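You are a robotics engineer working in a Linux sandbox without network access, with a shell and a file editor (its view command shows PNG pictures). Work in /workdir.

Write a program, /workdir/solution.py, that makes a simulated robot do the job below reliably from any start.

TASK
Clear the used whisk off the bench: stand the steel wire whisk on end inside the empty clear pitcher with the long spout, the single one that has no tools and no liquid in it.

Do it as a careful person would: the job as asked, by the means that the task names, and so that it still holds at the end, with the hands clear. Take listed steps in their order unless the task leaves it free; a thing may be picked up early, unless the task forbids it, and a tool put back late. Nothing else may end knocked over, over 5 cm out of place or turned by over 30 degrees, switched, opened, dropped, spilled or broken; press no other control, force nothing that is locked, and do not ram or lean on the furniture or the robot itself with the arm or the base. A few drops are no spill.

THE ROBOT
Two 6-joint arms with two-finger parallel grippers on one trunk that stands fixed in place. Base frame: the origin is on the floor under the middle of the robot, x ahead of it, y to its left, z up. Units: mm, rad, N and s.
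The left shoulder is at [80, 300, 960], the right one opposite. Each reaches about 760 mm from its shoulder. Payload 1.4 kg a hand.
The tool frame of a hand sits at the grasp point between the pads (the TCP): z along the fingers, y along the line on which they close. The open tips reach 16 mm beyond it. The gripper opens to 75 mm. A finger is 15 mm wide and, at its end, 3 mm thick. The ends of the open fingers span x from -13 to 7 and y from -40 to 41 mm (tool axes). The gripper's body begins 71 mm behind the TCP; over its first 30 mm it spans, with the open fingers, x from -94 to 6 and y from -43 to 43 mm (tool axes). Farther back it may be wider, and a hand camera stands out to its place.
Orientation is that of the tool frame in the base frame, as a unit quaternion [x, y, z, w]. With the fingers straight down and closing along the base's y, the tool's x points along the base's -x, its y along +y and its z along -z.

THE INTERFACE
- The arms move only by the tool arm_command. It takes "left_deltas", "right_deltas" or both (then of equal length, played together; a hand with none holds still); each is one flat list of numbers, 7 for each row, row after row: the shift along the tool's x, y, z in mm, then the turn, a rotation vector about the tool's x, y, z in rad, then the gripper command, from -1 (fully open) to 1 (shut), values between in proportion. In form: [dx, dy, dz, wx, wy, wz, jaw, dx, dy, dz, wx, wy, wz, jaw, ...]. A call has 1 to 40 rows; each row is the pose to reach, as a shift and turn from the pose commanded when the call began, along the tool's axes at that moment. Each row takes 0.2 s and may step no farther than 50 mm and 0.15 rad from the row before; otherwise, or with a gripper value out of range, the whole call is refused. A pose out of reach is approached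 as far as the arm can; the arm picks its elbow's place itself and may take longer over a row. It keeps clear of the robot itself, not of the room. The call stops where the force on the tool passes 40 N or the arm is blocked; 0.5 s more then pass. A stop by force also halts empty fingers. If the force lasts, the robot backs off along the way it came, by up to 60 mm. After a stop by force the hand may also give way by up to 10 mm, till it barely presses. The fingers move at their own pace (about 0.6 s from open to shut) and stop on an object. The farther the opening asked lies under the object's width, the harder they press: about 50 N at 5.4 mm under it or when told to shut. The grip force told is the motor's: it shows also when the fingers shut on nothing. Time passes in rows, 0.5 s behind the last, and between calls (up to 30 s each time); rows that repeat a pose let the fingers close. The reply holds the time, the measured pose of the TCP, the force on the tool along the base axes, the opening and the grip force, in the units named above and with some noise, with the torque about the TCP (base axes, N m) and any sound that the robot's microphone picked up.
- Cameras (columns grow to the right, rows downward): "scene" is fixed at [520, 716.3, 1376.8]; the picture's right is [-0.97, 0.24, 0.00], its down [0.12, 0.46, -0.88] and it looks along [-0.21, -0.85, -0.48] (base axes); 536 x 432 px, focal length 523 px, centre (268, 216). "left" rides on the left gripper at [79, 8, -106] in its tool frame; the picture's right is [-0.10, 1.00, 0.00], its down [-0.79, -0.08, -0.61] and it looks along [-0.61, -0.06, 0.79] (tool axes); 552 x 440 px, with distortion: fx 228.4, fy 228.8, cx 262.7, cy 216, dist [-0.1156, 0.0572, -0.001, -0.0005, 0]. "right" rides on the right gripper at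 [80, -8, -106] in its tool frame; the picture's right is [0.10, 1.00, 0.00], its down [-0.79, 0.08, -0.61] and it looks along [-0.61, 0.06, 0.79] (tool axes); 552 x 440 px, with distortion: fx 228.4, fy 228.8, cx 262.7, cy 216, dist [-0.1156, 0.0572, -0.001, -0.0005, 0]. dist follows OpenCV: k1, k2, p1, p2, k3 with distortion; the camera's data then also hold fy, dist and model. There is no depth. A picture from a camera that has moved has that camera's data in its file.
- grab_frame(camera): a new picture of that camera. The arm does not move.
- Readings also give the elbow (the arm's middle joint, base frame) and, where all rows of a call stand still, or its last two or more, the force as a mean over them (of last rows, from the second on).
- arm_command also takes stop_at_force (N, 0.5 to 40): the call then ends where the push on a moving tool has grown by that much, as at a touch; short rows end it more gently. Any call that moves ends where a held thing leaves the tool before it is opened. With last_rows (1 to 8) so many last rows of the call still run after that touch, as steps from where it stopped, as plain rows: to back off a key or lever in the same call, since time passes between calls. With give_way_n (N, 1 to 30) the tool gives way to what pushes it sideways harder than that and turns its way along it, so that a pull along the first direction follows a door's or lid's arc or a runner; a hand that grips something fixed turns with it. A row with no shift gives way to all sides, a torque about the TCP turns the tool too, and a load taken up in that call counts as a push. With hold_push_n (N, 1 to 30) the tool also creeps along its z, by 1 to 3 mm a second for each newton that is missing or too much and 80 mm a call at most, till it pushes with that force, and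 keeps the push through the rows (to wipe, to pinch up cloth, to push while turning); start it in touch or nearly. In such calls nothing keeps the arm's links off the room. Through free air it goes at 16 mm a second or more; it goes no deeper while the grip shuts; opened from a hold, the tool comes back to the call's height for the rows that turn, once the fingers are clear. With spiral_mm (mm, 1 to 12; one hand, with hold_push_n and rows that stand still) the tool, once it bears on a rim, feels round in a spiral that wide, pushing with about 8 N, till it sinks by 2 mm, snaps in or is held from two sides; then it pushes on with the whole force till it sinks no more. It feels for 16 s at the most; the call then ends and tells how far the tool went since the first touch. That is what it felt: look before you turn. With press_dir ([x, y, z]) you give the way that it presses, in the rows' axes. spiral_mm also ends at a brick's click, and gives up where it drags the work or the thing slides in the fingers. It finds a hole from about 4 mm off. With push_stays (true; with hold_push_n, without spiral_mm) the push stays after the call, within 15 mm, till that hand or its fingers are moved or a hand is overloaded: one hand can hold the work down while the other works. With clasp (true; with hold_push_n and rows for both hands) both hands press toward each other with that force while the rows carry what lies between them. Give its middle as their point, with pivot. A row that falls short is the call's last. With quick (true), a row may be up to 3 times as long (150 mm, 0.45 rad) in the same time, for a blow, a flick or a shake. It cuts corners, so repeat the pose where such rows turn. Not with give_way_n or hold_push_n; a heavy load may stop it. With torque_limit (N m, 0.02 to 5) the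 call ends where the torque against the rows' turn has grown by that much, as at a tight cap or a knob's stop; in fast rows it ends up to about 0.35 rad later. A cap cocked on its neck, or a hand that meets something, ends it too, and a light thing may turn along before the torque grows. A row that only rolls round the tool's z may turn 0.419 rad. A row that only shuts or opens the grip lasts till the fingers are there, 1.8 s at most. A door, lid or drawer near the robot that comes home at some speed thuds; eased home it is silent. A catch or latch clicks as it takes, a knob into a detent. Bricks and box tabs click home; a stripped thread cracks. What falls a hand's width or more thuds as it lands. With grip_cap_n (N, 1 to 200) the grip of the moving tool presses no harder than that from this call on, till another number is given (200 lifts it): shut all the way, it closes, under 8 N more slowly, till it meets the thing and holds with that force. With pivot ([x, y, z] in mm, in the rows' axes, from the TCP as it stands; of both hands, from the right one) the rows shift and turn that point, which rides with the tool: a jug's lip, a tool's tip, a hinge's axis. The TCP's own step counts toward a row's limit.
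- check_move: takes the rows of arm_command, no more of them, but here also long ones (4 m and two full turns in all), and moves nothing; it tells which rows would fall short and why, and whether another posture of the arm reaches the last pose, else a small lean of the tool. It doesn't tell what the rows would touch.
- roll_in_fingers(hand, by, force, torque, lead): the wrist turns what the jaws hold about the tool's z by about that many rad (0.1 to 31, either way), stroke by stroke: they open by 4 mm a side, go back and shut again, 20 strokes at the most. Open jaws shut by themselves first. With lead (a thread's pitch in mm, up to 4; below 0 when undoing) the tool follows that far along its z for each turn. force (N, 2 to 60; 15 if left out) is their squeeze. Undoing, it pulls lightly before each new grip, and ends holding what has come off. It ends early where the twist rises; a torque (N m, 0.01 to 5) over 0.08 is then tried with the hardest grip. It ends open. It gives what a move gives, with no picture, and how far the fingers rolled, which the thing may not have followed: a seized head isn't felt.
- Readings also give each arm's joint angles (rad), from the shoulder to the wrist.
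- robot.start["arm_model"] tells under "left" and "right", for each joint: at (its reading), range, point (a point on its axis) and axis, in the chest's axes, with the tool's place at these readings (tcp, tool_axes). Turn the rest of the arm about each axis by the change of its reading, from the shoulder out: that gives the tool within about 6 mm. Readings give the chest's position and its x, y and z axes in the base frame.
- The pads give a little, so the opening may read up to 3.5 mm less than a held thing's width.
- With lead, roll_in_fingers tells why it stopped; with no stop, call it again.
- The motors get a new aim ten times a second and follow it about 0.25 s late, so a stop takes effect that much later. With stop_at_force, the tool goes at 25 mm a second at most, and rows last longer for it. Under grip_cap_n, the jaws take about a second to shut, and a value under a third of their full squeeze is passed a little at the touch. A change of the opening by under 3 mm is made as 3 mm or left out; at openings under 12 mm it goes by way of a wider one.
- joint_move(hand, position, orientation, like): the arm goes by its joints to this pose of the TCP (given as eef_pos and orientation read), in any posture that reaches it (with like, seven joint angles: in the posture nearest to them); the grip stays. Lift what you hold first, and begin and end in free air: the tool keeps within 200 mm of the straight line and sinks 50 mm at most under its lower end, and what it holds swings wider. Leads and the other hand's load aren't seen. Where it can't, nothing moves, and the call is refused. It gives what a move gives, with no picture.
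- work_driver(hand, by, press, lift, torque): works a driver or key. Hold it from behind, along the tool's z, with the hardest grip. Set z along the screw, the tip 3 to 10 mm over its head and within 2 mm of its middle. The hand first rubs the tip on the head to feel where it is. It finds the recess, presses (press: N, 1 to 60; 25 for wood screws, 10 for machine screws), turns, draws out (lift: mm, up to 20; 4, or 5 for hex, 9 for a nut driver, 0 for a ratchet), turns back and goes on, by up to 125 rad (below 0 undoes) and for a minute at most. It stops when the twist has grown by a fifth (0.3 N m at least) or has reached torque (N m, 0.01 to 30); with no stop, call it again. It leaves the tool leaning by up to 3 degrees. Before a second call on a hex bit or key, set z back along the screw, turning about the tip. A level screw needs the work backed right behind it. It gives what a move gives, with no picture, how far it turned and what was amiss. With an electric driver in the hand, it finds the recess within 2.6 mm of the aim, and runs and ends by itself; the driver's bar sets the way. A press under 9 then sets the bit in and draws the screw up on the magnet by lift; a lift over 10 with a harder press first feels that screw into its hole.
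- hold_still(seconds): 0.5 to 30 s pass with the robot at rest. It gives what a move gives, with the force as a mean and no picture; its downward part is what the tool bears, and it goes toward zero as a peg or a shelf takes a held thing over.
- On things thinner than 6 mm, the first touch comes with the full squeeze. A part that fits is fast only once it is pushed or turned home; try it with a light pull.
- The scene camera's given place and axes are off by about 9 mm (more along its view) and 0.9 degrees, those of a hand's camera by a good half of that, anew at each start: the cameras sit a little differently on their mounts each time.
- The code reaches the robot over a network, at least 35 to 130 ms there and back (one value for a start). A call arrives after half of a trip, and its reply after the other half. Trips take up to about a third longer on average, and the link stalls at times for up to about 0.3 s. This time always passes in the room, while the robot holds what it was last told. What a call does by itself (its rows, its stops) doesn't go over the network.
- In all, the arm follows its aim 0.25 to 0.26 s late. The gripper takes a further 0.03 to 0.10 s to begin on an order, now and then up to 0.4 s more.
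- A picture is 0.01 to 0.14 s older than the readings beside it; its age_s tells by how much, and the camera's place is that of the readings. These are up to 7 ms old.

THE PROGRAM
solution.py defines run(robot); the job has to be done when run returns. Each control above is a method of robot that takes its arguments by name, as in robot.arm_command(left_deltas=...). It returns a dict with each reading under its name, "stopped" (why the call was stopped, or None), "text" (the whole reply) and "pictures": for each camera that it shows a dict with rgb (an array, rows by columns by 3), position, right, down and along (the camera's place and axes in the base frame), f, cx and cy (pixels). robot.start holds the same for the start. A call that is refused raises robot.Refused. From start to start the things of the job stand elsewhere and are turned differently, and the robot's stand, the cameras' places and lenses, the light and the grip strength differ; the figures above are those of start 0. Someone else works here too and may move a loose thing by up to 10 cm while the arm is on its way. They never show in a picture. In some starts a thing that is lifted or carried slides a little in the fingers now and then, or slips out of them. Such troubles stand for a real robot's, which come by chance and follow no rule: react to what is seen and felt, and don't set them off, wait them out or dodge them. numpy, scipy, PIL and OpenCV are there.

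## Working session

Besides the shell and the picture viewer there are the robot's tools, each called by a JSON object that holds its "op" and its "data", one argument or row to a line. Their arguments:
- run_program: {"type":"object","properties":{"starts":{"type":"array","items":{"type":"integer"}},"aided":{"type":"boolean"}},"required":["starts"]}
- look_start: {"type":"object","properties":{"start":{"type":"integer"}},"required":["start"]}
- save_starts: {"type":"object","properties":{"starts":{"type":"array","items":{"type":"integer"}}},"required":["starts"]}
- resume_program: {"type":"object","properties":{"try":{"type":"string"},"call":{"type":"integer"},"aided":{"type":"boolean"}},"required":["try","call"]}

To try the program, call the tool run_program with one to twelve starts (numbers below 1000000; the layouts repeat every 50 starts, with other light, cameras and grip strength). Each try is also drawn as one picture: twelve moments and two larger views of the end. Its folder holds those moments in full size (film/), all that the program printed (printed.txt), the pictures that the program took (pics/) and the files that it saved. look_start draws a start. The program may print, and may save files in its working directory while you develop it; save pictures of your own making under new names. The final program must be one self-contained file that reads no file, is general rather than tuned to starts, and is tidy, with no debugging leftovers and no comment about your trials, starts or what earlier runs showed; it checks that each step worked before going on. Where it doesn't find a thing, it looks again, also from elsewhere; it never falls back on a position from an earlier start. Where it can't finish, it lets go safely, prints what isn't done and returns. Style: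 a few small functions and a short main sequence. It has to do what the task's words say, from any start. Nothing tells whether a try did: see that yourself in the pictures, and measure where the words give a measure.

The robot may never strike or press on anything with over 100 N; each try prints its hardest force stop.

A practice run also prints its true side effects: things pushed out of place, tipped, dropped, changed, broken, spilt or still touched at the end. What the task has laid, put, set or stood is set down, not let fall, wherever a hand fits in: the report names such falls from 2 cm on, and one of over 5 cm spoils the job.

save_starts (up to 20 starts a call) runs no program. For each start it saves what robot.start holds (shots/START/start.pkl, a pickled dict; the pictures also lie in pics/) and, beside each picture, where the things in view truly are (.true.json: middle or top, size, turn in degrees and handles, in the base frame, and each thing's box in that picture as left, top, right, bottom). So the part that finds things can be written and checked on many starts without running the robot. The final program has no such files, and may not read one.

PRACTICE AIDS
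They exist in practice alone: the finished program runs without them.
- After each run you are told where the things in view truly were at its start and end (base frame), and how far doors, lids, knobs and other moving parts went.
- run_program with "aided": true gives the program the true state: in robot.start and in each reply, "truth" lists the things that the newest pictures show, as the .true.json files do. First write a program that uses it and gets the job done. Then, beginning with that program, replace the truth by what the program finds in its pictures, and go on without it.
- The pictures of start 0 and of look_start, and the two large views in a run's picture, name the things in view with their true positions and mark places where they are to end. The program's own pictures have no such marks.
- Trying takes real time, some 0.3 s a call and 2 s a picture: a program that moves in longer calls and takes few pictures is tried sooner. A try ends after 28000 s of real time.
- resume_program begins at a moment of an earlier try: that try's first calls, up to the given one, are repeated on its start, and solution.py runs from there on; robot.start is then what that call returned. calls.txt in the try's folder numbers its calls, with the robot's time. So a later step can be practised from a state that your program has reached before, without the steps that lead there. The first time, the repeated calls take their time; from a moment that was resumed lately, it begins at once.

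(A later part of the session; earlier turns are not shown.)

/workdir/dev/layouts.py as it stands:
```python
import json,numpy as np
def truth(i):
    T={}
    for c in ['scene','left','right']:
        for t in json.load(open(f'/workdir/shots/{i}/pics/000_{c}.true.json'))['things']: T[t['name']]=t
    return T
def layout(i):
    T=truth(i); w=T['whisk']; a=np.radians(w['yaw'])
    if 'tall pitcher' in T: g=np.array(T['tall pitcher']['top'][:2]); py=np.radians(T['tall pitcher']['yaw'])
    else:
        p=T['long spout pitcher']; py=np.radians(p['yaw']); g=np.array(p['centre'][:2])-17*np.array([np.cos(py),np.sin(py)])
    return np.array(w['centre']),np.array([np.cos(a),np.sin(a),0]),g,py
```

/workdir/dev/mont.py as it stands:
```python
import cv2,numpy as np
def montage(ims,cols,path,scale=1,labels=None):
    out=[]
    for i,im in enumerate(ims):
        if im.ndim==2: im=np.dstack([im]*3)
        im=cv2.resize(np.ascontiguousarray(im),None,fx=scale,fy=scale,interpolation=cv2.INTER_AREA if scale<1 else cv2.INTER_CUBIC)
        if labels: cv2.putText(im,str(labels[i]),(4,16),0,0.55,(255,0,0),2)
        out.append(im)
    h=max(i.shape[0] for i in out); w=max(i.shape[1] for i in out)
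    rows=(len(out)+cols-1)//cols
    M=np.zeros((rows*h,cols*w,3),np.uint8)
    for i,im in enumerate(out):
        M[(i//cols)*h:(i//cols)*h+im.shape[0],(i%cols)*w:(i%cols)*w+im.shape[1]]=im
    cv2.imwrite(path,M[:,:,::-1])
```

View /workdir/view/a.png

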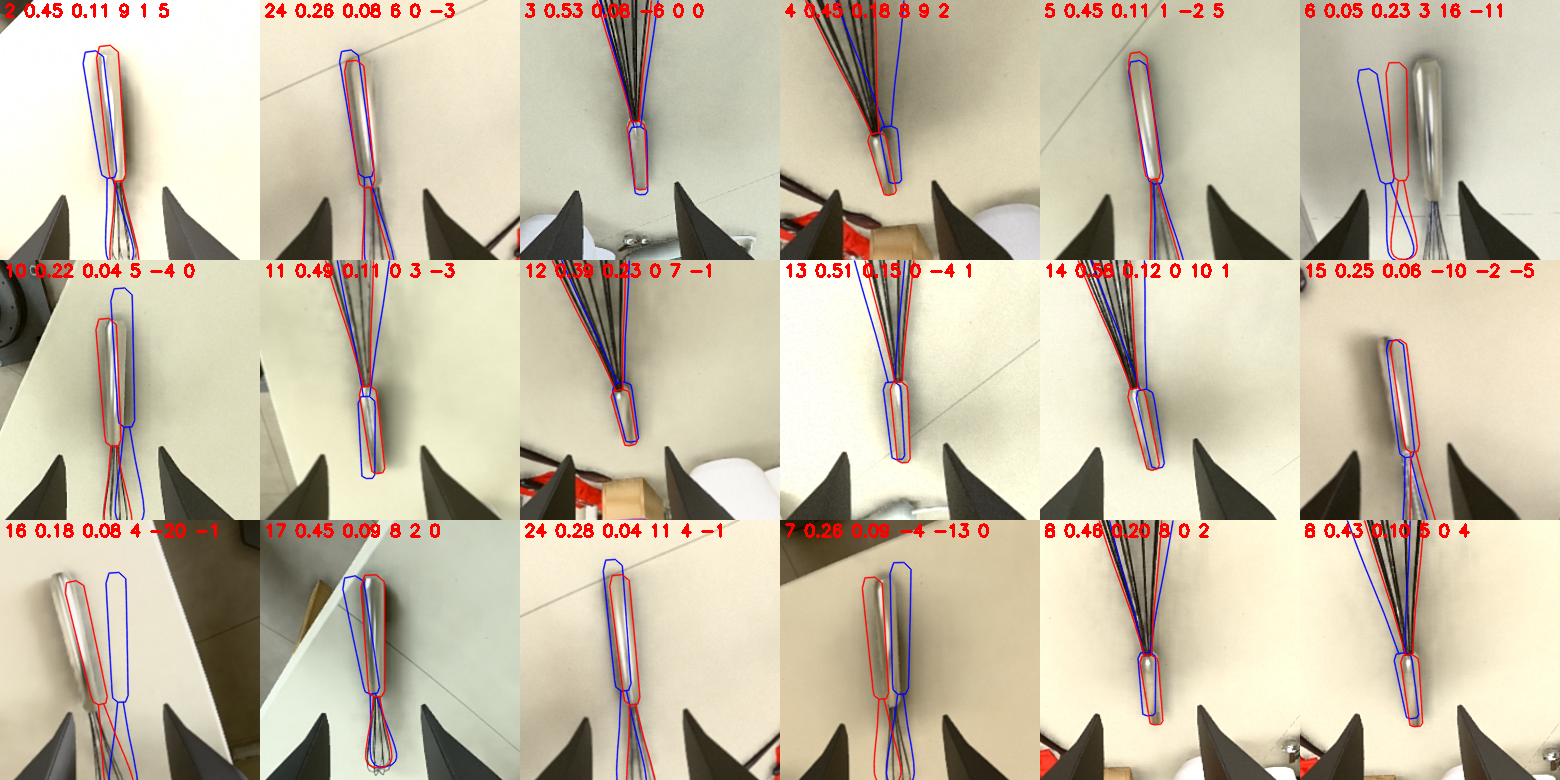

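```bash
cd /workdir; ls; ls src dev; wc -l src/*.py dev/*.py; cat src/a_geom.py src/b_cam.py
```

```text
dev
pics
runs
shots
solution.py
src
start0
view
dev:
aided.py
cam.py
exp1.py
exp2.py
fitshape.py
grip_view.py
kin.py
layouts.py
lib.py
mont.py
mot.py
ovl.py
reach.py
reach2.py
rect.py
show.py
show2.py
t_dark.py
t_diff.py
t_hover.py
t_pitcher.py
t_plan.py
t_pre.py
t_route.py
t_take.py
t_whisk.py
zoomp.py

src:
a_geom.py
b_cam.py
c_plan.py
d_see.py
e_arm.py
  126 src/a_geom.py
   19 src/b_cam.py
  176 src/c_plan.py
  166 src/d_see.py
   78 src/e_arm.py
   95 dev/aided.py
   20 dev/cam.py
   20 dev/exp1.py
   51 dev/exp2.py
   60 dev/fitshape.py
   22 dev/grip_view.py
   32 dev/kin.py
   12 dev/layouts.py
   36 dev/lib.py
   14 dev/mont.py
   46 dev/mot.py
   13 dev/ovl.py
   26 dev/reach.py
   21 dev/reach2.py
   15 dev/rect.py
   10 dev/show.py
    9 dev/show2.py
   30 dev/t_dark.py
   14 dev/t_diff.py
   19 dev/t_hover.py
   14 dev/t_pitcher.py
   18 dev/t_plan.py
   18 dev/t_pre.py
   28 dev/t_route.py
    9 dev/t_take.py
   16 dev/t_whisk.py
   15 dev/zoomp.py
 1248 total
"""Stand the wire whisk on its head in the empty long-spout pitcher.

One hand picks the whisk up by its handle and passes it to the other, which lowers it into
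the pitcher while the free hand's camera watches.  Units: mm, rad, N; poses are 4x4 matrices.
"""
import cv2
import numpy as np
from scipy.optimize import differential_evolution
from scipy.spatial.transform import Rotation, Slerp

X, Y, Z = np.eye(3)
DEG = np.pi / 180
RNG = np.random.default_rng(0)

# ---------------------------------------------------------------- sizes of the things
BENCH = 900.0
WHISK_LENGTH, NECK, HANDLE_RADIUS = 233.0, 135.0, 7.0
# A whisk's frame sits at the tip of its head, z toward the handle.  Rows: z, radius.
HEAD = np.array([[0, 0], [1, 7], [5, 12], [12, 15.5], [25, 17], [45, 15.5], [70, 12], [100, 7], [NECK, 2.5]])
# A pitcher's frame sits under the middle of its floor, x toward the spout.
PITCHER_FLOOR, PITCHER_HEIGHT = 4.0, 148.0

# Things as balls (x, y, z, radius), to keep clear of.
WHISK_BALLS = np.array([[0, 0, z, r] for z, r in [(17, 18), (45, 18), (75, 15), (105, 12), (135, 12),
                                                  (160, 12), (190, 12), (222, 12)]])
PITCHER_BALLS = np.array([[0, 0, 40, 52], [0, 0, 90, 58], [75, 0, 115, 32], [105, 0, 132, 20], [128, 0, 142, 10],
                          [-85, 0, 130, 20], [-97, 0, 95, 16], [-97, 0, 65, 16]]
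                         + [[44 * np.cos(a), 44 * np.sin(a), 122, 23] for a in np.arange(8) * 45 * DEG])
HAND_BALLS = np.array([[-2, 29, 6, 11], [-2, -29, 6, 11], [-12, 34, -20, 19], [-12, -34, -20, 19],
                       [-18, 38, -50, 25], [-18, -38, -50, 25], [-62, 32, -62, 22], [-62, -32, -62, 22],
                       [-44, 0, -88, 45], [-44, 0, -130, 35], [30, 0, -114, 14], [60, 0, -114, 14],
                       [88, 0, -116, 20]])

# ---------------------------------------------------------------- the arms
SIDE = {"left": 1, "right": -1}
OTHER = {"left": "right", "right": "left"}
UPPER_ARM, FOREARM, FOREARM_BEND, WRIST = 264.0, 252.2, 0.2402, 74.0
WRIST_TO_TCP = np.array([44.0, 0.0, 166.3])
JOINT_LOW = np.array([-1.5, -1.0, 0.5, -1.535, 0.035, -2.059])
JOINT_HIGH = np.array([1.5, 2.059, 2.7, 1.535, 3.106, 2.059])


def norm(v):
    return np.linalg.norm(v, axis=-1)


def unit(v):
    return v / norm(v)[..., None]


def shift(offset):
    """Poses that only translate."""
    pose = np.tile(np.eye(4), np.shape(offset)[:-1] + (1, 1))
    pose[..., :3, 3] = offset
    return pose


def turn(axis, angle=1.0):
    """Poses that only rotate."""
    vector = np.asarray(angle)[..., None] * axis
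    pose = shift(np.zeros(vector.shape))
    pose[..., :3, :3] = Rotation.from_rotvec(vector.reshape(-1, 3)).as_matrix().reshape(vector.shape + (3,))
    return pose


def place(pose, points):
    """Points given in a pose's own frame, in the outer frame."""
    return points @ np.swapaxes(pose[..., :3, :3], -1, -2) + pose[..., None, :3, 3]


def place_balls(pose, balls):
    centres = place(pose, balls[:, :3])
    return np.concatenate([centres, np.broadcast_to(balls[:, 3:], centres.shape[:-1] + (1,))], -1)


def origin(pose):
    return pose[..., :3, 3]


def links(hand, joints):
    """Poses of the elbow, the two wrist joints and the tool."""
    side, q = SIDE[hand], np.moveaxis(joints, -1, 0)
    shoulder = shift([60, 300 * side, 960]) @ turn(Z, -side * q[0]) @ shift(20 * X) @ turn(Y, q[1])
    elbow = shoulder @ shift(UPPER_ARM * Z) @ turn(Y, q[2] - FOREARM_BEND)
    pitch = elbow @ shift(FOREARM * Z) @ turn(Y, q[3] + FOREARM_BEND)
    yaw = pitch @ shift(WRIST * Z) @ turn(X, -side * (q[4] - np.pi / 2))
    return elbow, pitch, yaw, yaw @ turn(Z, -side * q[5]) @ shift(WRIST_TO_TCP)


def solve(hand, tool):
    """Joint angles for tool poses, and how far they stay inside their limits (below 0: out of reach)."""
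    side = SIDE[hand]
    wrist = place(tool, -WRIST_TO_TCP[None])[..., 0, :] - [60, 300 * side, 960]
    heading = np.arctan2(wrist[..., 1], wrist[..., 0])
    m = turn(Z, -heading) @ tool
    pitch = (np.arctan2(m[..., 0, 2], m[..., 2, 2]) + 0.5) % (2 * np.pi) - 0.5
    out = norm(wrist[..., :2]) - 20 - WRIST * np.sin(pitch)
    up = wrist[..., 2] - WRIST * np.cos(pitch)
    bend = np.arccos(np.clip((out ** 2 + up ** 2 - UPPER_ARM ** 2 - FOREARM ** 2) / (2 * UPPER_ARM * FOREARM), -1, 1))
    lift = np.arctan2(out, up) - np.arctan2(FOREARM * np.sin(bend), UPPER_ARM + FOREARM * np.cos(bend))
    joints = np.stack([-side * heading, lift, bend + FOREARM_BEND, pitch - lift - bend - FOREARM_BEND,
                       np.pi / 2 + side * np.arcsin(np.clip(m[..., 1, 2], -1, 1)),
                       -side * np.arctan2(m[..., 1, 0], m[..., 1, 1])], -1)
    return joints, np.minimum(joints - JOINT_LOW, JOINT_HIGH - joints).min(-1)


def arm_balls(hand, joints, held=None):
    """An arm as balls; held is the whisk's pose in the tool's frame, if it is to be counted in."""
    elbow, pitch, yaw, tool = links(hand, joints)
    parts = [place_balls(tool, HAND_BALLS),
             place_balls(yaw, np.array([[0, 0, 0, 42], [-65, 0, -5, 42]])),
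             place_balls(pitch, np.array([[0, 0, 0, 45]])),
             place_balls(elbow, np.array([[0, 0, z, 40] for z in (0, 60, 120, 180)]))]
    if held is not None:
        parts.append(place_balls(tool @ held, WHISK_BALLS))
    return np.concatenate(parts, -2)


def gap(balls, others):
    """Least distance between two sets of balls."""
    a, b = balls[..., :, None, :], others[..., None, :, :]
    return (norm(a[..., :3] - b[..., :3]) - a[..., 3] - b[..., 3]).min((-1, -2))


def over_bench(balls):
    return (balls[..., 2] - balls[..., 3]).min(-1) - BENCH


# ---------------------------------------------------------------- cameras
def camera_pose(picture):
    pose = shift(np.asarray(picture["position"], float))
    pose[:3, :3] = np.transpose([picture["right"], picture["down"], picture["along"]])
    return pose


def pixels(picture, seen):
    """Where points given in the camera's frame lie in its picture."""
    depth = np.maximum(seen[..., 2], 1e-3)
    x, y = np.clip(seen[..., 0] / depth, -3, 3), np.clip(seen[..., 1] / depth, -3, 3)
    k1, k2, p1, p2 = (float(k) for k in picture.get("dist", np.zeros(4))[:4])
    r2 = x * x + y * y
    gain = 1 + r2 * (k1 + k2 * r2)
    return np.stack([picture["cx"] + picture["f"] * (x * gain + 2 * p1 * x * y + p2 * (r2 + 2 * x * x)),
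                     picture["cy"] + picture.get("fy", picture["f"]) * (y * gain + 2 * p2 * x * y + p1 * (r2 + 2 * y * y))],
                    -1)
```

```bash
cd /workdir; cat src/c_plan.py src/e_arm.py
```

```text
# ---------------------------------------------------------------- planning
PICK_ALONG, PASS_ALONG = 158.0, 205.0   # where on the whisk the two hands grip
HOVER, LEAN = 178.0, 15 * DEG           # the tip's height before it goes in; the lean it is left with
BARRED = 1000.0                         # the cost of what must not be


class Setback(Exception):
    """A step did not work out."""


def search(cost, bounds, first=4000, count=600, rounds=8, step=None):
    """The cheapest parameters within bounds and their cost: ever fewer samples go on, in ever smaller steps."""
    def rate(samples):
        parts = np.array_split(samples.reshape(-1, len(low)), samples[..., 0].size // 1000 + 1)
        return np.concatenate([cost(*part.T) for part in parts]).reshape(samples.shape[:-1])

    low, high = np.array(bounds, float).T
    step = 0.03 * (high - low) if step is None else np.array(step)
    pool = RNG.uniform(low, high, (first, len(low)))
    costs = rate(pool)
    for done in np.linspace(0, 1, rounds):
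        keep = np.argsort(costs)[:int(np.ceil((count / 15) ** (1 - done)))]
        moves = 0.15 ** done * step * RNG.standard_cauchy((len(keep), count // len(keep), len(low)))
        tries = np.clip(pool[keep, None] + moves, low, high)
        tries, costs = np.concatenate([pool[keep, None], tries], 1), np.c_[costs[keep], rate(tries)]
        pool, costs = tries[np.arange(len(keep)), costs.argmin(1)], costs.min(1)
    return pool[0], costs[0]


def polish(cost, rough, margin):
    """The cheapest parameters within a margin of rough ones, and their cost."""
    result = differential_evolution(lambda p: cost(*p), np.c_[rough - margin, rough + margin], x0=rough, maxiter=50,
                                    strategy="currenttobest1bin", recombination=0.9, tol=0, polish=False, rng=RNG,
                                    vectorized=True, updating="deferred")
    return result.x, result.fun


def plan(cost, bounds, purpose, **options):
    found, price = search(cost, bounds, **options)
    if price >= BARRED:
        raise Setback(f"no clear pose within reach {purpose}")
    return found


def want(value, least, enough):
    """A cost that is 0 for a value that is enough, 1 at its least and barred below that."""
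    short = (enough - value) / (enough - least)
    return np.where(short > 1, BARRED * short, np.maximum(short, 0) ** 2)


def vectors(*columns):
    return np.stack(np.broadcast_arrays(*columns), -1)


def grip_pose(along, slant, side):
    """Tool poses in the whisk's frame, with the fingers coming from its +x.

    along: where on its axis; slant: how far the fingers point toward the head;
    side: above 0 with the hand's camera toward the head, else toward the handle's end.
    """
    return shift(along * Z) @ turn(Y, -np.pi / 2 - slant) @ turn(Z, np.pi * (side > 0))


def over(tool):
    """Where a hand waits before it goes down to a grip on the bench."""
    return shift(25 * Z) @ tool @ shift(-45 * Z)


def plan_pick(hand, whisk, obstacles):
    """The tool pose with which a hand best takes the lying whisk by its handle, and what that costs."""
    def tools(slant, lean, side):
        tool = whisk @ turn(Z, lean) @ grip_pose(PICK_ALONG, slant, side)
        tips = place(tool, np.array([[x, y, 16] for x in (-8, 5) for y in (-10, 10)]))
        return tool @ shift(((tips[..., 2].min(-1) - BENCH) / -tool[..., 2, 2])[..., None] * Z)

    def cost(slant, lean, side):
        tool = tools(slant, lean, side)
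        joints, slack = solve(hand, np.stack([tool, over(tool)]))
        camera_low = -slant * np.sign(side)
        return ((lean / DEG / 10) ** 2 + (slant / DEG / 25) ** 2 + want(camera_low, -28 * DEG, -20 * DEG)
                + 4 * want(slack.min(0), 0, 0.15) + 15 * want(gap(arm_balls(hand, joints), obstacles).min(0), 5, 50)
                + (side > 0) * 2 * np.maximum(slant / DEG / 20 + 0.5, 0))

    found, price = search(cost, [(-42 * DEG, 42 * DEG), (-42 * DEG, 42 * DEG), (-1, 1)], first=1500, count=200)
    return tools(*found), price


def plan_pass(giver, held, pitcher):
    """Tool poses of the giver and the taker for passing the whisk, low over the free part of the bench."""
    taker = OTHER[giver]
    along = PASS_ALONG if origin(np.linalg.inv(held))[2] < (PICK_ALONG + PASS_ALONG) / 2 else PICK_ALONG
    back = np.stack([np.eye(4), shift(-70 * Z)])[:, None]

    def tools(x, y, z, heading, pitch, roll, round_whisk, slant):
        give = shift(vectors(x, y, z)) @ turn(Z, heading * SIDE[giver]) @ turn(Y, pitch) @ turn(Z, roll)
        return give, give @ held @ turn(Z, round_whisk) @ grip_pose(along, slant, 1) @ shift(3 * Z)

    def cost(*parameters):
        give, take = tools(*parameters)
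        (q_give, slack_give), (q_take, slack_take) = solve(giver, give @ back), solve(taker, take @ back)
        price = 6 * want(np.minimum(slack_give, slack_take).min(0), 0.05, 0.3)
        ok = price < BARRED
        giving, taking = arm_balls(giver, q_give[0, ok]), arm_balls(taker, q_take[:, ok])
        whisk = place_balls(give[ok] @ held, WHISK_BALLS)
        both, middle = np.concatenate([giving, *taking, whisk], -2), whisk[:, 4, :3]
        price[ok] += (8 * want(gap(both, place_balls(pitcher, PITCHER_BALLS)), 30, 80)
                      + 8 * want(over_bench(both), 30, 60) + 12 * want(gap(giving, taking[0]), 5, 30)
                      + (middle[:, 2] - BENCH) / 100 + np.abs(middle[:, 0] - 570) / 40
                      + 3 * want(norm((middle - origin(pitcher))[:, :2]), 0, 250))
        return price + 3 * BARRED * ~ok

    return tools(*plan(cost, [(450, 620), (-120, 220), (980, 1200), (-1.8, 0.4), (1.2, 2.9), (-2.5, 2.5), (-4, 4),
                              (10 * DEG, 28 * DEG)], "to pass the whisk", first=30000, count=1000, rounds=10))


def plan_insert(hand, held, pitcher):
    """Poses of the whisk over the rim and on the pitcher's floor, where it leans away from the spout."""
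    to_shoulder = place(np.linalg.inv(pitcher), np.array([[60, 300 * SIDE[hand], 0]]))[0]
    homeward = np.arctan2(to_shoulder[1], to_shoulder[0])

    def whisks(toward, spin, entry):
        return np.stack([pitcher @ turn(Z, homeward) @ shift(HOVER * Z) @ turn(Y, entry) @ turn(Z, spin - homeward),
                         pitcher @ turn(Z, toward) @ shift(8 * X + PITCHER_FLOOR * Z) @ turn(Y, LEAN)
                         @ turn(Z, spin - toward)])

    def cost(toward, spin, entry):
        joints, slack = solve(hand, whisks(toward, spin, entry) @ np.linalg.inv(held))
        room = gap(arm_balls(hand, joints[1]), place_balls(pitcher, PITCHER_BALLS))
        return (6 * want(slack.min(0), 0.04, 0.3) + 6 * want(room, 5, 40) + ((toward - np.pi) / DEG / 70) ** 2
                + (entry / DEG / 25) ** 2 + (joints[..., 4] - np.pi / 2).mean(0) ** 2)

    return whisks(*plan(cost, [(90 * DEG, 270 * DEG), (-4, 4), (0, 30 * DEG)], "to stand the whisk in the pitcher",
                        first=1500, count=200))


def plan_route(hand, start, goal, held, obstacles):
    """Joint angles to go through from start to goal, bent away from the direct way as far as needed."""
    t = np.linspace(0, 1, 21)[:, None, None]

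    def routes(*detour):
        early, late = vectors(*detour[:6]), vectors(*detour[6:])
        return start + t * (goal - start) + 3 * t * (1 - t) * ((1 - t) * early + t * late)

    def cost(*detour):
        joints = routes(*detour)
        balls = arm_balls(hand, joints, held)
        room = np.minimum(gap(balls, obstacles), over_bench(balls))
        wanted = np.minimum(55, np.minimum(room[0] + 200 * t[..., 0], room[-1] + 200 * (1 - t[..., 0])))
        slack = np.minimum(joints - JOINT_LOW, JOINT_HIGH - joints).min(-1)
        return (norm(np.diff(balls[..., :3], axis=0)).mean(-1).sum(0) / 30 + np.maximum(wanted - room, 0).max(0)
                + want(room.min(0) - np.minimum(room[[0, -1]].min(0) - 5, 15), 0, 5)
                + want(slack.min(0) - np.minimum(slack[[0, -1]].min(0) - 0.01, 0.03), 0, 0.01))

    direct = np.zeros((12, 1))
    if cost(*direct)[0] > norm(np.diff(arm_balls(hand, routes(*direct), held)[..., :3], axis=0)).mean(-1).sum() / 30 + 4:
        direct = plan(cost, [(-1, 1)] * 12, "on the way", first=200, count=60, rounds=6)
    return routes(*direct)[:, 0]


def plan_view(arm, points, obstacles, cost_of_eye):
    """A tool pose from which the hand's camera sees all the points beside its own fingers."""
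    rows, columns = arm.picture["rgb"].shape[:2]

    def cost(*joints):
        joints = vectors(*joints)
        camera, balls = links(arm.hand, joints)[-1] @ arm.mount, arm_balls(arm.hand, joints)
        u, v = np.moveaxis(pixels(arm.picture, place(np.linalg.inv(camera), points)), -1, 0)
        inside = np.minimum.reduce([u, columns - u, v, rows - v, np.maximum(185 - v, np.abs(u - columns / 2) - 190)])
        room = np.minimum(gap(balls, obstacles), over_bench(balls) - 110)
        return (cost_of_eye(origin(camera)) + 3 * want(inside.min(-1), 0, 45) + 3 * want(room, 35, 80)
                + 0.15 * norm(joints - arm.joints))

    return links(arm.hand, plan(cost, [(-1.0, 1.3), (-0.6, 1.0), (0.6, 2.0), (-0.6, 1.47), (0.6, 2.55), (-2, 2)],
                                "to look from", first=3000, count=300))[-1]


# ---------------------------------------------------------------- moving
class Arm:
    """One arm: its readings, the pose it was last told and the whisk's pose in its hand."""

    def __init__(self, robot, hand):
        self.robot, self.hand = robot, hand
        self.read(robot.start)
        self.aim, self.opening, self.held = self.pose, 75.0, None
        self.picture = robot.start["pictures"][hand]
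        self.mount = np.linalg.inv(self.pose) @ camera_pose(self.picture)

    def read(self, reply):
        self.pose = shift(np.array(reply[self.hand + "_eef_pos"], float))
        self.pose[:3, :3] = Rotation.from_quat(reply[self.hand + "_orientation"]).as_matrix()
        self.joints = np.delete(reply[self.hand + "_joint angles"], 2)
        self.width = reply[self.hand + "_width"]
        self.force = np.array(reply[self.hand + "_contact_force"])
        self.reply = reply

    def balls(self):
        return arm_balls(self.hand, self.joints, self.held)

    def play(self, poses, openings):
        """Send rows; a stop on the way is a setback."""
        for first in range(0, len(poses), 40):
            rows, widths = np.linalg.inv(self.aim) @ poses[first:first + 40], openings[first:first + 40]
            table = np.c_[origin(rows), Rotation.from_matrix(rows[:, :3, :3]).as_rotvec(), 1 - 2 * widths / 75]
            reply = self.robot.arm_command(**{self.hand + "_deltas": table.ravel().tolist()})
            self.read(reply)
            self.aim, self.opening = self.aim @ rows[-1], widths[-1]
            TRACE(self)
            if reply["stopped"]:
                self.aim = self.pose
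                raise Setback(f"the {self.hand} arm stopped: {reply['stopped']}")

    def follow(self, poses, step=40.0):
        """Go through closely spaced poses, at most a step in each row."""
        poses = np.concatenate([self.aim[None], poses])
        angles = Rotation.from_matrix((np.linalg.inv(poses[:-1]) @ poses[1:])[:, :3, :3]).magnitude()
        way = np.r_[0, np.cumsum(np.maximum(norm(np.diff(origin(poses), axis=0)) / step, angles / 0.13) + 1e-9)]
        marks = np.linspace(0, way[-1], int(np.ceil(way[-1])) + 1)[1:]
        rows = shift(np.stack([np.interp(marks, way, column) for column in origin(poses).T], -1))
        rows[:, :3, :3] = Slerp(way, Rotation.from_matrix(poses[:, :3, :3]))(marks).as_matrix()
        self.play(rows, np.full(len(rows), self.opening))

    def go(self, pose, step=25.0):
        """Straight to a pose."""
        self.follow(pose[None], step)

    def settle(self, pose):
        """Make up for the distance at which the soft joints have come to rest."""
        for _ in range(2):
            miss = origin(pose) - origin(self.pose)
            if norm(miss) > 3:
                self.go(shift(miss) @ self.aim)

    def travel(self, pose, obstacles):
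        """To a pose by the joints, round the obstacles."""
        route = plan_route(self.hand, solve(self.hand, self.aim)[0], solve(self.hand, pose)[0], self.held, obstacles)
        self.follow(links(self.hand, route[1:])[-1])

    def set_jaw(self, *openings):
        widths = np.array(openings + openings[-1:] * 2, float)
        self.play(np.tile(self.aim, (len(widths), 1, 1)), widths)

    def touch_down(self, way, limit):
        """Creep along a direction till the tool no longer follows; tell whether it met something."""
        for _ in range(int(limit / 6)):
            before = origin(self.pose)
            self.go(shift(6 * way) @ self.aim)
            if (origin(self.pose) - before) @ way < 2.2 and (origin(self.aim) - origin(self.pose)) @ way > 9:
                return True
        return False

    def grips_handle(self):
        return 8 < self.width < 19
```

```bash
cd /workdir; cat src/d_see.py; cat dev/aided.py; cat dev/lib.py
```

```text
# ---------------------------------------------------------------- seeing
def line(corners, count):
    """Points at even distances along a chain of straight pieces."""
    corners = np.array(corners, float)
    way = np.r_[0, np.cumsum(norm(np.diff(corners, axis=0)))]
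    return np.stack([np.interp(np.linspace(0, way[-1], count), way, column) for column in corners.T], -1)


def blur(image, sigma):
    return cv2.GaussianBlur(image, (0, 0), sigma)


HALF_RIM = np.array([[-58, 0, 134], [-55, 20, 134], [-45, 38, 134], [-29, 51, 134], [-10, 59, 134], [15, 59, 134],
                     [36, 51, 134], [51, 40, 134], [64, 31, 136], [80, 24.5, 138], [103, 18, 143], [123, 11, 147],
                     [131, 6, 148], [134, 0, 148]])
RIM = line(np.r_[HALF_RIM, HALF_RIM[-2::-1] * [1, -1, 1]], 48)
FOOT = place(turn(Z, np.linspace(0, 2 * np.pi, 20)), np.array([[40, 0, 3]]))[:, 0]
WALL = line([[40, 0, 3], [60, 0, 134]], 11)
WIRE = line([[0, side * r, z] for side in (-1, 1) for z, r in HEAD[::side]], 33)
HANDLE = line([[0, 4.5, NECK], [0, 7, NECK + 5], [0, 7, 229], [0, 4.5, 233], [0, -4.5, 233], [0, -7, 229],
               [0, -7, NECK + 5], [0, -4.5, NECK], [0, 4.5, NECK]], 33)
ROOTS = line([[0, 7, 100], [0, 2.5, NECK]], 8)
BEYOND = line([[0, 7, WHISK_LENGTH + 2], [0, 7, WHISK_LENGTH + 20]], 5)
GIRTH = [(z, np.interp(z, *HEAD.T) if z < NECK else HANDLE_RADIUS) for z in np.linspace(5, 229, 21)]
INSIDE = np.array([[0, part * r, z] for z, r in GIRTH for part in (-0.6, 0, 0.6)])
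BESIDE = np.array([[0, side * (r + 10), z] for z, r in GIRTH[::2] for side in (-1, 1)]
                  + [[0, y, z] for y in (-5, 0, 5) for z in (-10, WHISK_LENGTH + 10)])
LYING = shift(12 * Z) @ turn(Z, np.pi) @ turn(Y, -np.pi / 2 - 0.042) @ shift(-WHISK_LENGTH / 2 * Z)
HOOK = line([[-60, 8, 133], [-87, 8, 132], [-97, 8, 123], [-100, 8, 62]], 9)


def edge_field(rgb):
    """For each pixel the doubled direction of the edge there, about as long for faint edges as for strong ones."""
    colours = rgb.astype(np.float32)
    image = blur(np.dstack([colours.mean(2), 1.5 * (colours[..., 2] - colours[..., :2].mean(2))]), 0.8)
    down, right = np.gradient(image, axis=(0, 1))
    energy = (right ** 2 + down ** 2).sum(2)
    around = blur(energy, 3)
    scale = (around + blur(energy, 1)) / 2 + 2 * max(np.percentile(around, 25), 0.1)
    return np.dstack([(down ** 2 - right ** 2).sum(2), -2 * (right * down).sum(2)]) / scale[..., None]


def darkness(rgb):
    """How much darker each pixel is than the bright ground near it, from 0 to 1."""
    grey = blur(rgb.astype(np.float32).mean(2), 1.2)
    ground = blur(cv2.morphologyEx(grey, cv2.MORPH_CLOSE, np.ones((41, 41))), 4)
    return 1 - grey / np.maximum(ground, 0.7 * np.percentile(grey, 80))


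def sample(image, spots):
    return cv2.remap(image, spots.reshape(-1, *spots.shape[-2:]).astype(np.float32), None, cv2.INTER_LINEAR)


def follows(field, lines):
    """How surely lines in a picture follow its edges: about 0 by chance, 1 for long lines on clear edges."""
    steps = np.concatenate([np.diff(spots, axis=-2) for spots in lines], -2)
    found = sample(field, np.concatenate([spots[..., 1:, :] for spots in lines], -2) - steps / 2)
    (across, down), lengths = np.moveaxis(steps, -1, 0), norm(steps) + 1e-6
    agreement = (found[..., 0] * (across ** 2 - down ** 2) + found[..., 1] * 2 * across * down) / lengths
    return agreement.sum(-1) / np.sqrt(lengths.sum(-1) * np.maximum(lengths.sum(-1), 450))


def toward_camera(seen):
    """The same poses, turned about their z till their x points to the camera."""
    eye = origin(np.linalg.inv(seen))
    return seen @ turn(Z, np.arctan2(eye[..., 1], eye[..., 0]))


class View:
    """A picture, with a camera that may truly be turned a little about a pivot."""

    def __init__(self, picture, pivot=None):
        self.picture, self.rgb, self.camera = picture, picture["rgb"], camera_pose(picture)
        self.eye = origin(self.camera)
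        self.pivot, self.doubt = (self.eye, 0.8 * DEG) if pivot is None else (pivot, 3 * DEG)
        edges = edge_field(self.rgb)
        self.edges = [blur(edges, sigma) - blur(edges, 8) for sigma in (2.0, 0.8)]
        self.darkness = darkness(self.rgb)

    def spots(self, seen, points):
        return pixels(self.picture, place(seen, points))

    def on_bench(self, height, x, y, yaw, nod, roll):
        """A thing's pose on the bench and in the camera's frame, if the camera is off by nod and roll."""
        ray = unit(vectors(x, y, BENCH + height) - self.eye)
        error = turn(np.asarray(nod)[..., None] * unit(np.cross(Z, ray)) + np.asarray(roll)[..., None] * ray)
        camera = shift(self.pivot) @ error @ shift(-self.pivot) @ self.camera
        ray = (error[..., :3, :3] @ ray[..., None])[..., 0]
        reach = (BENCH + height - origin(camera)[..., 2:]) / np.minimum(ray[..., 2:], -0.1)
        pose = shift(origin(camera) + reach * ray - height * Z) @ turn(Z, yaw)
        return pose, np.linalg.inv(camera) @ pose

    def find(self, match, height, area, first):
        """The pose on the bench that matches best within an area, that pose in the camera's frame, and the match."""
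        def cost(sharp, x, y, yaw, nod, roll):
            pose, seen = self.on_bench(height, x, y, yaw, nod, roll)
            outside = norm(origin(pose)[:, :2] - np.clip(origin(pose)[:, :2], *np.transpose(area)))
            return 0.012 * (nod ** 2 + roll ** 2) / self.doubt ** 2 + outside / 200 - match(seen, sharp)

        step = np.array([2, 2, 0.1, self.doubt / 3, self.doubt / 3])
        errors = [(-2.2 * self.doubt, 2.2 * self.doubt)] * 2
        rough, _ = search(lambda *p: cost(False, *p), [*area, (-4, 4), *errors], first, first // 8 + 300, 10, step)
        found, price = polish(lambda *p: cost(True, *p), rough, np.array([12, 12, 0.15, self.doubt, self.doubt]))
        return *self.on_bench(height, *found), -price

    def pitcher_match(self, seen, sharp):
        eye, facing = origin(np.linalg.inv(seen)), toward_camera(seen)
        half = np.arccos(np.clip((40 + 0.15 * eye[..., 2]) / norm(eye[..., :2]), -1, 1))
        return follows(self.edges[sharp], [self.spots(facing @ turn(Z, side * half), WALL) for side in (-1, 1)]
                       + [self.spots(seen, points) for points in (RIM, FOOT, HOOK, HOOK * [1, -1, 1])])

    def whisk_match(self, seen, sharp):
        """A whisk has its outline, is half dark all along and has plain ground round it."""
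        facing = toward_camera(seen)
        around = np.abs(sample(self.darkness, self.spots(facing, BESIDE))).mean(-1)
        dark = sample(self.darkness, self.spots(facing, INSIDE)).reshape(-1, 7, 9).mean(-1)
        shading = np.interp(dark, [0, 0.2, 0.4, 0.7], [0, 1, 1, -1]).mean(-1) - 3 * around
        outline = follows(self.edges[sharp], [self.spots(facing, points) for points in (WIRE, WIRE * [1, 0.4, 1], HANDLE)])
        return 0.5 * shading + outline

    def head_match(self, seen, sharp):
        facing = toward_camera(seen)
        around = self.darkness_at(facing, BESIDE[BESIDE[:, 2] < NECK]).mean(-1)
        dark = self.darkness_at(facing, INSIDE[:36]).reshape(-1, 4, 9).mean(-1)
        shading = np.interp(dark, [0, 0.1, 0.4, 0.7], [0, 1, 1, -1]).mean(-1) - 3 * around
        return 0.3 * shading + follows(self.edges[sharp], [self.spots(facing, WIRE * [1, part, 1]) for part in (1, 1, 0.4)])

    def darkness_at(self, seen, points):
        return np.abs(sample(self.darkness, self.spots(seen, points)))

    def lying_match(self, seen, sharp):
        return self.whisk_match(seen @ LYING, sharp)

    def handle_match(self, seen, sharp):
        """The outline of the handle, which does not go on beyond its end, and of the wires next to it."""
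        facing = toward_camera(seen)
        lines = [self.spots(facing, points) for points in (HANDLE, ROOTS, ROOTS * [1, -1, 1], BEYOND, BEYOND * [1, -1, 1])]
        return follows(self.edges[sharp], lines[:3]) - 0.4 * follows(self.edges[sharp], lines[3:])

    def since(self, earlier):
        """A view of only what has become darker since an earlier one from the same place."""
        now, then = (blur(view.rgb.astype(np.float32).mean(2), 0.7) + 12 for view in (self, earlier))
        ratio = now / then
        change = 230 * np.minimum(ratio / np.median(ratio[then > np.median(then)]), 1)
        return View({**self.picture, "rgb": np.dstack([change] * 3)})


def refit(guess, along, sightings, slack, tilt):
    """A whisk's pose near a guess, and how well it matches.

    sightings: pairs of a match and the pose of the guess's outer frame in that camera's frame.
    The guess may be off by slack at the point along its axis, and by tilt about that point.
    """
    def poses(x, y, z, about_x, about_y):
        return guess @ shift(vectors(x, y, z + along)) @ turn(vectors(about_x, about_y, 0)) @ shift(-along * Z)

    def cost(sharp, *parameters):
        return (0.01 * norm(vectors(*parameters) / doubt) ** 2
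                - sum(match(frame @ poses(*parameters), sharp) for match, frame in sightings))

    doubt = np.array([slack] * 3 + [tilt] * 2)
    rough, _ = search(lambda *p: cost(False, *p), np.c_[-3 * doubt, 3 * doubt], 8000, 1500, 10, doubt / 6)
    found, price = polish(lambda *p: cost(True, *p), rough, doubt)
    return poses(*found), -price
import pickle
np.set_printoptions(precision=2,suppress=True,linewidth=170)
LOG=[];TR=open('trace.txt','w') if __name__!='solution_check' else None
LAST={}
def say(*a): print(*a);print(*a,file=TR,flush=True)
def tr(r,name): return next((t for t in r.get('truth',[]) if t['name']==name),None)
def TRACE(a):
    w=tr(a.reply,'whisk');p=tr(a.reply,'tall pitcher') or tr(a.reply,'long spout pitcher')
    e=w and a.held is not None and (place(np.linalg.inv(a.pose@a.held),np.array([w['centre']]))[0]-116.5*Z).round(1)
    LAST['e']=e
    print('%.1f'%a.reply['clock'],a.hand[0],origin(a.pose).round(),'err',(origin(a.pose)-origin(a.aim)).round(),'F',a.force.round(),'w',a.width,a.reply['stopped'] or '',w and (w['centre'],w['yaw'],w['foot_top_z']),e,p and (p.get('top') or p['centre'])[:2],file=TR,flush=True)
def look(robot,arms,cam,tag):
    r=robot.grab_frame(camera=cam)
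    LOG.append(dict(cam=cam,tag=tag,pic=r['pictures'][cam],truth=r.get('truth'),pose={h:a.pose for h,a in arms.items()},joints={h:a.joints for h,a in arms.items()},held={h:a.held for h,a in arms.items()},width={h:a.width for h,a in arms.items()}))
    print('look',cam,tag,file=TR)
    return r
def true_whisk(r):
    w=tr(r,'whisk')
    if w is None: return None
    c=w['centre']
    return shift([c[0],c[1],912.])@turn(Z,w['yaw']*DEG+np.pi)@turn(Y,-np.pi/2-0.042)@shift(-116.5*Z)
def true_pitcher(r):
    g=tr(r,'tall pitcher')
    if g: return shift([*g['top'][:2],BENCH])@turn(Z,g['yaw']*DEG)
    g=tr(r,'long spout pitcher')
    return g and shift([*g['centre'][:2],BENCH])@turn(Z,g['yaw']*DEG)@shift(-17*X)
def facing(p,heading,pitch): return shift(np.array(p,float))@turn(Z,heading*DEG)@turn(Y,(180-pitch)*DEG)
def run(robot):
    arms={h:Arm(robot,h) for h in SIDE}
    for k in range(3):
        try: main(robot,arms);break
        except Setback as e:
            say('SETBACK',e)
            for a in arms.values(): a.held=None;a.set_jaw(75)
            look(robot,arms,'scene','setback')
    pickle.dump(LOG,open('log.pkl','wb'))
def main(robot,arms):
    L,R=arms['left'],arms['right']
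    for a in arms.values():
        if origin(a.pose)[2]<1000: a.go(shift([-20,0,1010-origin(a.pose)[2]])@a.aim)
        s=SIDE[a.hand]
        a.follow(links(a.hand,np.linspace(solve(a.hand,a.aim)[0],solve(a.hand,facing([290,250*s,1140],-15*s,32))[0],10))[-1])
    rs=[look(robot,arms,c,'survey') for c in('scene','left','right')]
    W=next(x for x in map(true_whisk,rs) if x is not None);P=next(x for x in map(true_pitcher,rs) if x is not None)
    obst=lambda a:np.concatenate([place_balls(P,PITCHER_BALLS),arms[OTHER[a.hand]].balls()])
    c={h:plan_pick(h,W,obst(arms[h])) for h in arms};h='left' if c['left'][1]<c['right'][1]+5 else 'right';T=c[h][0];a=arms[h];b=arms[OTHER[h]]
    say('PICK',h,round(np.degrees(np.arcsin(-(np.linalg.inv(W)@T)[2,2]))),round(np.degrees(np.arcsin(T[2,1]))))
    a.opening=60.;a.travel(over(T),obst(a));r=look(robot,arms,h,'pregrasp')
    W2=true_whisk(r)
    if W2 is not None and norm(origin(W2)-origin(W))>3:
        say('MOVED',origin(W2)-origin(W));W=W2;T,_=plan_pick(h,W,obst(a));a.travel(over(T),obst(a));look(robot,arms,h,'pregrasp')
    lift=22*abs(T[2,1])
    a.go(shift((14+lift)*Z)@T);a.settle(shift((14+lift)*Z)@T)
    t=a.touch_down(-Z,40);dz=origin(a.pose)[2]-origin(T)[2]-lift
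    n=4;a.play(shift(-np.linspace(0.4,1,n+2)[:,None]*lift*Z)@a.aim,np.array([48,36,24,12,0,0.]))
    a.set_jaw(0)
    if not a.grips_handle(): raise Setback('no grip %s'%a.width)
    a.held=np.linalg.inv(T)@W
    a.go(over(T));look(robot,arms,h,'lifted');say('touch',t,dz.round(),'inhand',LAST['e'])
    while True:
        give,take=plan_pass(a.hand,a.held,P)
        a.travel(give,obst(a));a.settle(give);e=LAST['e'];look(robot,arms,a.hand,'give')
        take=a.pose@np.linalg.inv(give)@take
        b.opening=72.;b.travel(take@shift(-70*Z),np.concatenate([place_balls(P,PITCHER_BALLS),a.balls()]))
        look(robot,arms,b.hand,'pretake')
        b.go(take);b.settle(take);look(robot,arms,b.hand,'take');p0=origin(b.pose)
        b.set_jaw(30,0,0)
        say('PASS give',e,'pull',(b.pose[:3,:3].T@(origin(b.pose)-p0)).round(),b.width)
        if not b.grips_handle(): raise Setback('no take')
        b.held=np.linalg.inv(take)@(a.pose@a.held)
        a.held=None;a.set_jaw(40,60);a.go(a.aim@shift(-70*Z))
        a,b=b,a
        try: hover,end=plan_insert(a.hand,a.held,P);break
        except Setback: pass
    b.travel(facing([290,250*SIDE[b.hand],1140],-15*SIDE[b.hand],32),obst(b));look(robot,arms,a.hand,'taken')
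    r=look(robot,arms,'scene','ref');P2=true_pitcher(r);eye=np.array(r['pictures']['scene']['position'])
    if P2 is not None and norm(origin(P2)-origin(P))>3: say('PMOVED',origin(P2)-origin(P));P=P2;hover,end=plan_insert(a.hand,a.held,P)
    pts=np.concatenate([place(P,np.array([[x,y,z] for x in(-65,65) for y in (-65,65) for z in (0,148)])),place(hover,np.array([[0,0,160.]]))])
    inv=np.linalg.inv(a.held)
    c=origin(hover)
    f=lambda e:norm(e-c)/100-3*unit(e-c)[:,2]+3*(unit(e-c)@unit(eye-c))**2
    later=np.concatenate([arm_balls(a.hand,solve(a.hand,w@inv)[0],a.held) for w in(hover,end)])
    ahead=shift(-60*unit(origin(P)-[60,300*SIDE[a.hand],900])+20*Z)
    a.travel(hover@inv,obst(a));a.settle(hover@inv);e=LAST['e'];look(robot,arms,'scene','hover')
    b.travel(plan_view(b,pts,np.r_[obst(b),later],f),obst(b));b.set_jaw(b.opening)
    r=look(robot,arms,b.hand,'hover');P2=true_pitcher(r)
    a.go(ahead@a.aim);look(robot,arms,b.hand,'aside');look(robot,arms,'scene','aside')
    if P2 is not None and norm(origin(P2)-origin(P))>3: say('PMOVED2',origin(P2)-origin(P));P=P2;hover,end=plan_insert(a.hand,a.held,P)
    a.go(hover@inv);a.settle(hover@inv)
    a.go(shift(30*Z)@end@inv)
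    t=a.touch_down(-Z,80);say('INSERT',e,LAST['e'],t,(origin(a.pose@a.held)-origin(P)).round())
    look(robot,arms,b.hand,'down')
    a.go(shift(6*Z)@a.aim);a.held=None;a.set_jaw(14,17,20,24,30,40,55)
    a.go(shift(20*Z)@a.aim@shift(-70*Z));a.set_jaw(*[55]*5)
    r=look(robot,arms,b.hand,'end');look(robot,arms,'scene','end')
import sys,glob,pickle,time
sys.path.insert(0,'/workdir/dev')
for f in sorted(glob.glob('/workdir/src/[a-f]_*.py')): exec(compile(open(f).read(),f,'exec'))
from layouts import layout,truth
from mont import montage
np.set_printoptions(precision=2,suppress=True,linewidth=170)
def true_poses(i):
    c,h,g,py=layout(i)
    return whisk_from(c,np.arctan2(h[1],h[0])),shift([*g,BENCH])@turn(Z,py)
def whisk_from(c,yaw):
    return shift([c[0],c[1],912.])@turn(Z,yaw+np.pi)@turn(Y,-np.pi/2-0.042)@shift(-116.5*Z)
def tr(truth,name): return next((t for t in truth or [] if t['name']==name),None)
def t_pitcher(truth):
    g=tr(truth,'tall pitcher')
    if g: return shift([*g['top'][:2],BENCH])@turn(Z,g['yaw']*DEG)
    g=tr(truth,'long spout pitcher')
    return g and shift([*g['centre'][:2],BENCH])@turn(Z,g['yaw']*DEG)@shift(-17*X)
def logs(pat,tags=None,cams=None):
    for d in sorted(glob.glob('/workdir/runs/'+pat)):
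        try: L=pickle.load(open(d+'/log.pkl','rb'))
        except FileNotFoundError: continue
        for e in L:
            e['start']=int(d.split('start')[-1]);e['log']=L
            if (tags is None or e['tag'] in tags.split(',')) and (cams is None or e['cam'][0] in cams): yield e
def view_of(e): return View(e['pic'],None if e['cam']=='scene' else origin(e['pose'][e['cam']]))
def yaw_of(T): return np.degrees(np.arctan2(T[1,0],T[0,0]))
def paint(im,spots,col=(255,0,0)):
    if np.abs(spots).max()<2e4: cv2.polylines(im,[np.round(spots*8).astype(np.int32)],False,col,1,cv2.LINE_AA,3)
def paint_pitcher(im,v,seen,col=(255,0,0)):
    for p in (RIM,FOOT,HOOK): paint(im,v.spots(seen,p),col)
def paint_whisk(im,v,seen,col=(255,0,0),k=1,off=0):
    eye=origin(np.linalg.inv(seen));f=seen@turn(Z,np.arctan2(eye[1],eye[0]))
    for p in (WIRE,HANDLE): paint(im,(v.spots(f,p)-off+0.5)*k-0.5,col)
def t_lying(truth):
    w=tr(truth,'whisk'); return w and shift([*w['centre'][:2],BENCH])@turn(Z,w['yaw']*DEG)
def pick(e,tag,cam): return [x for x in e['log'] if x['tag']==tag and x['cam']==cam][-1]
```

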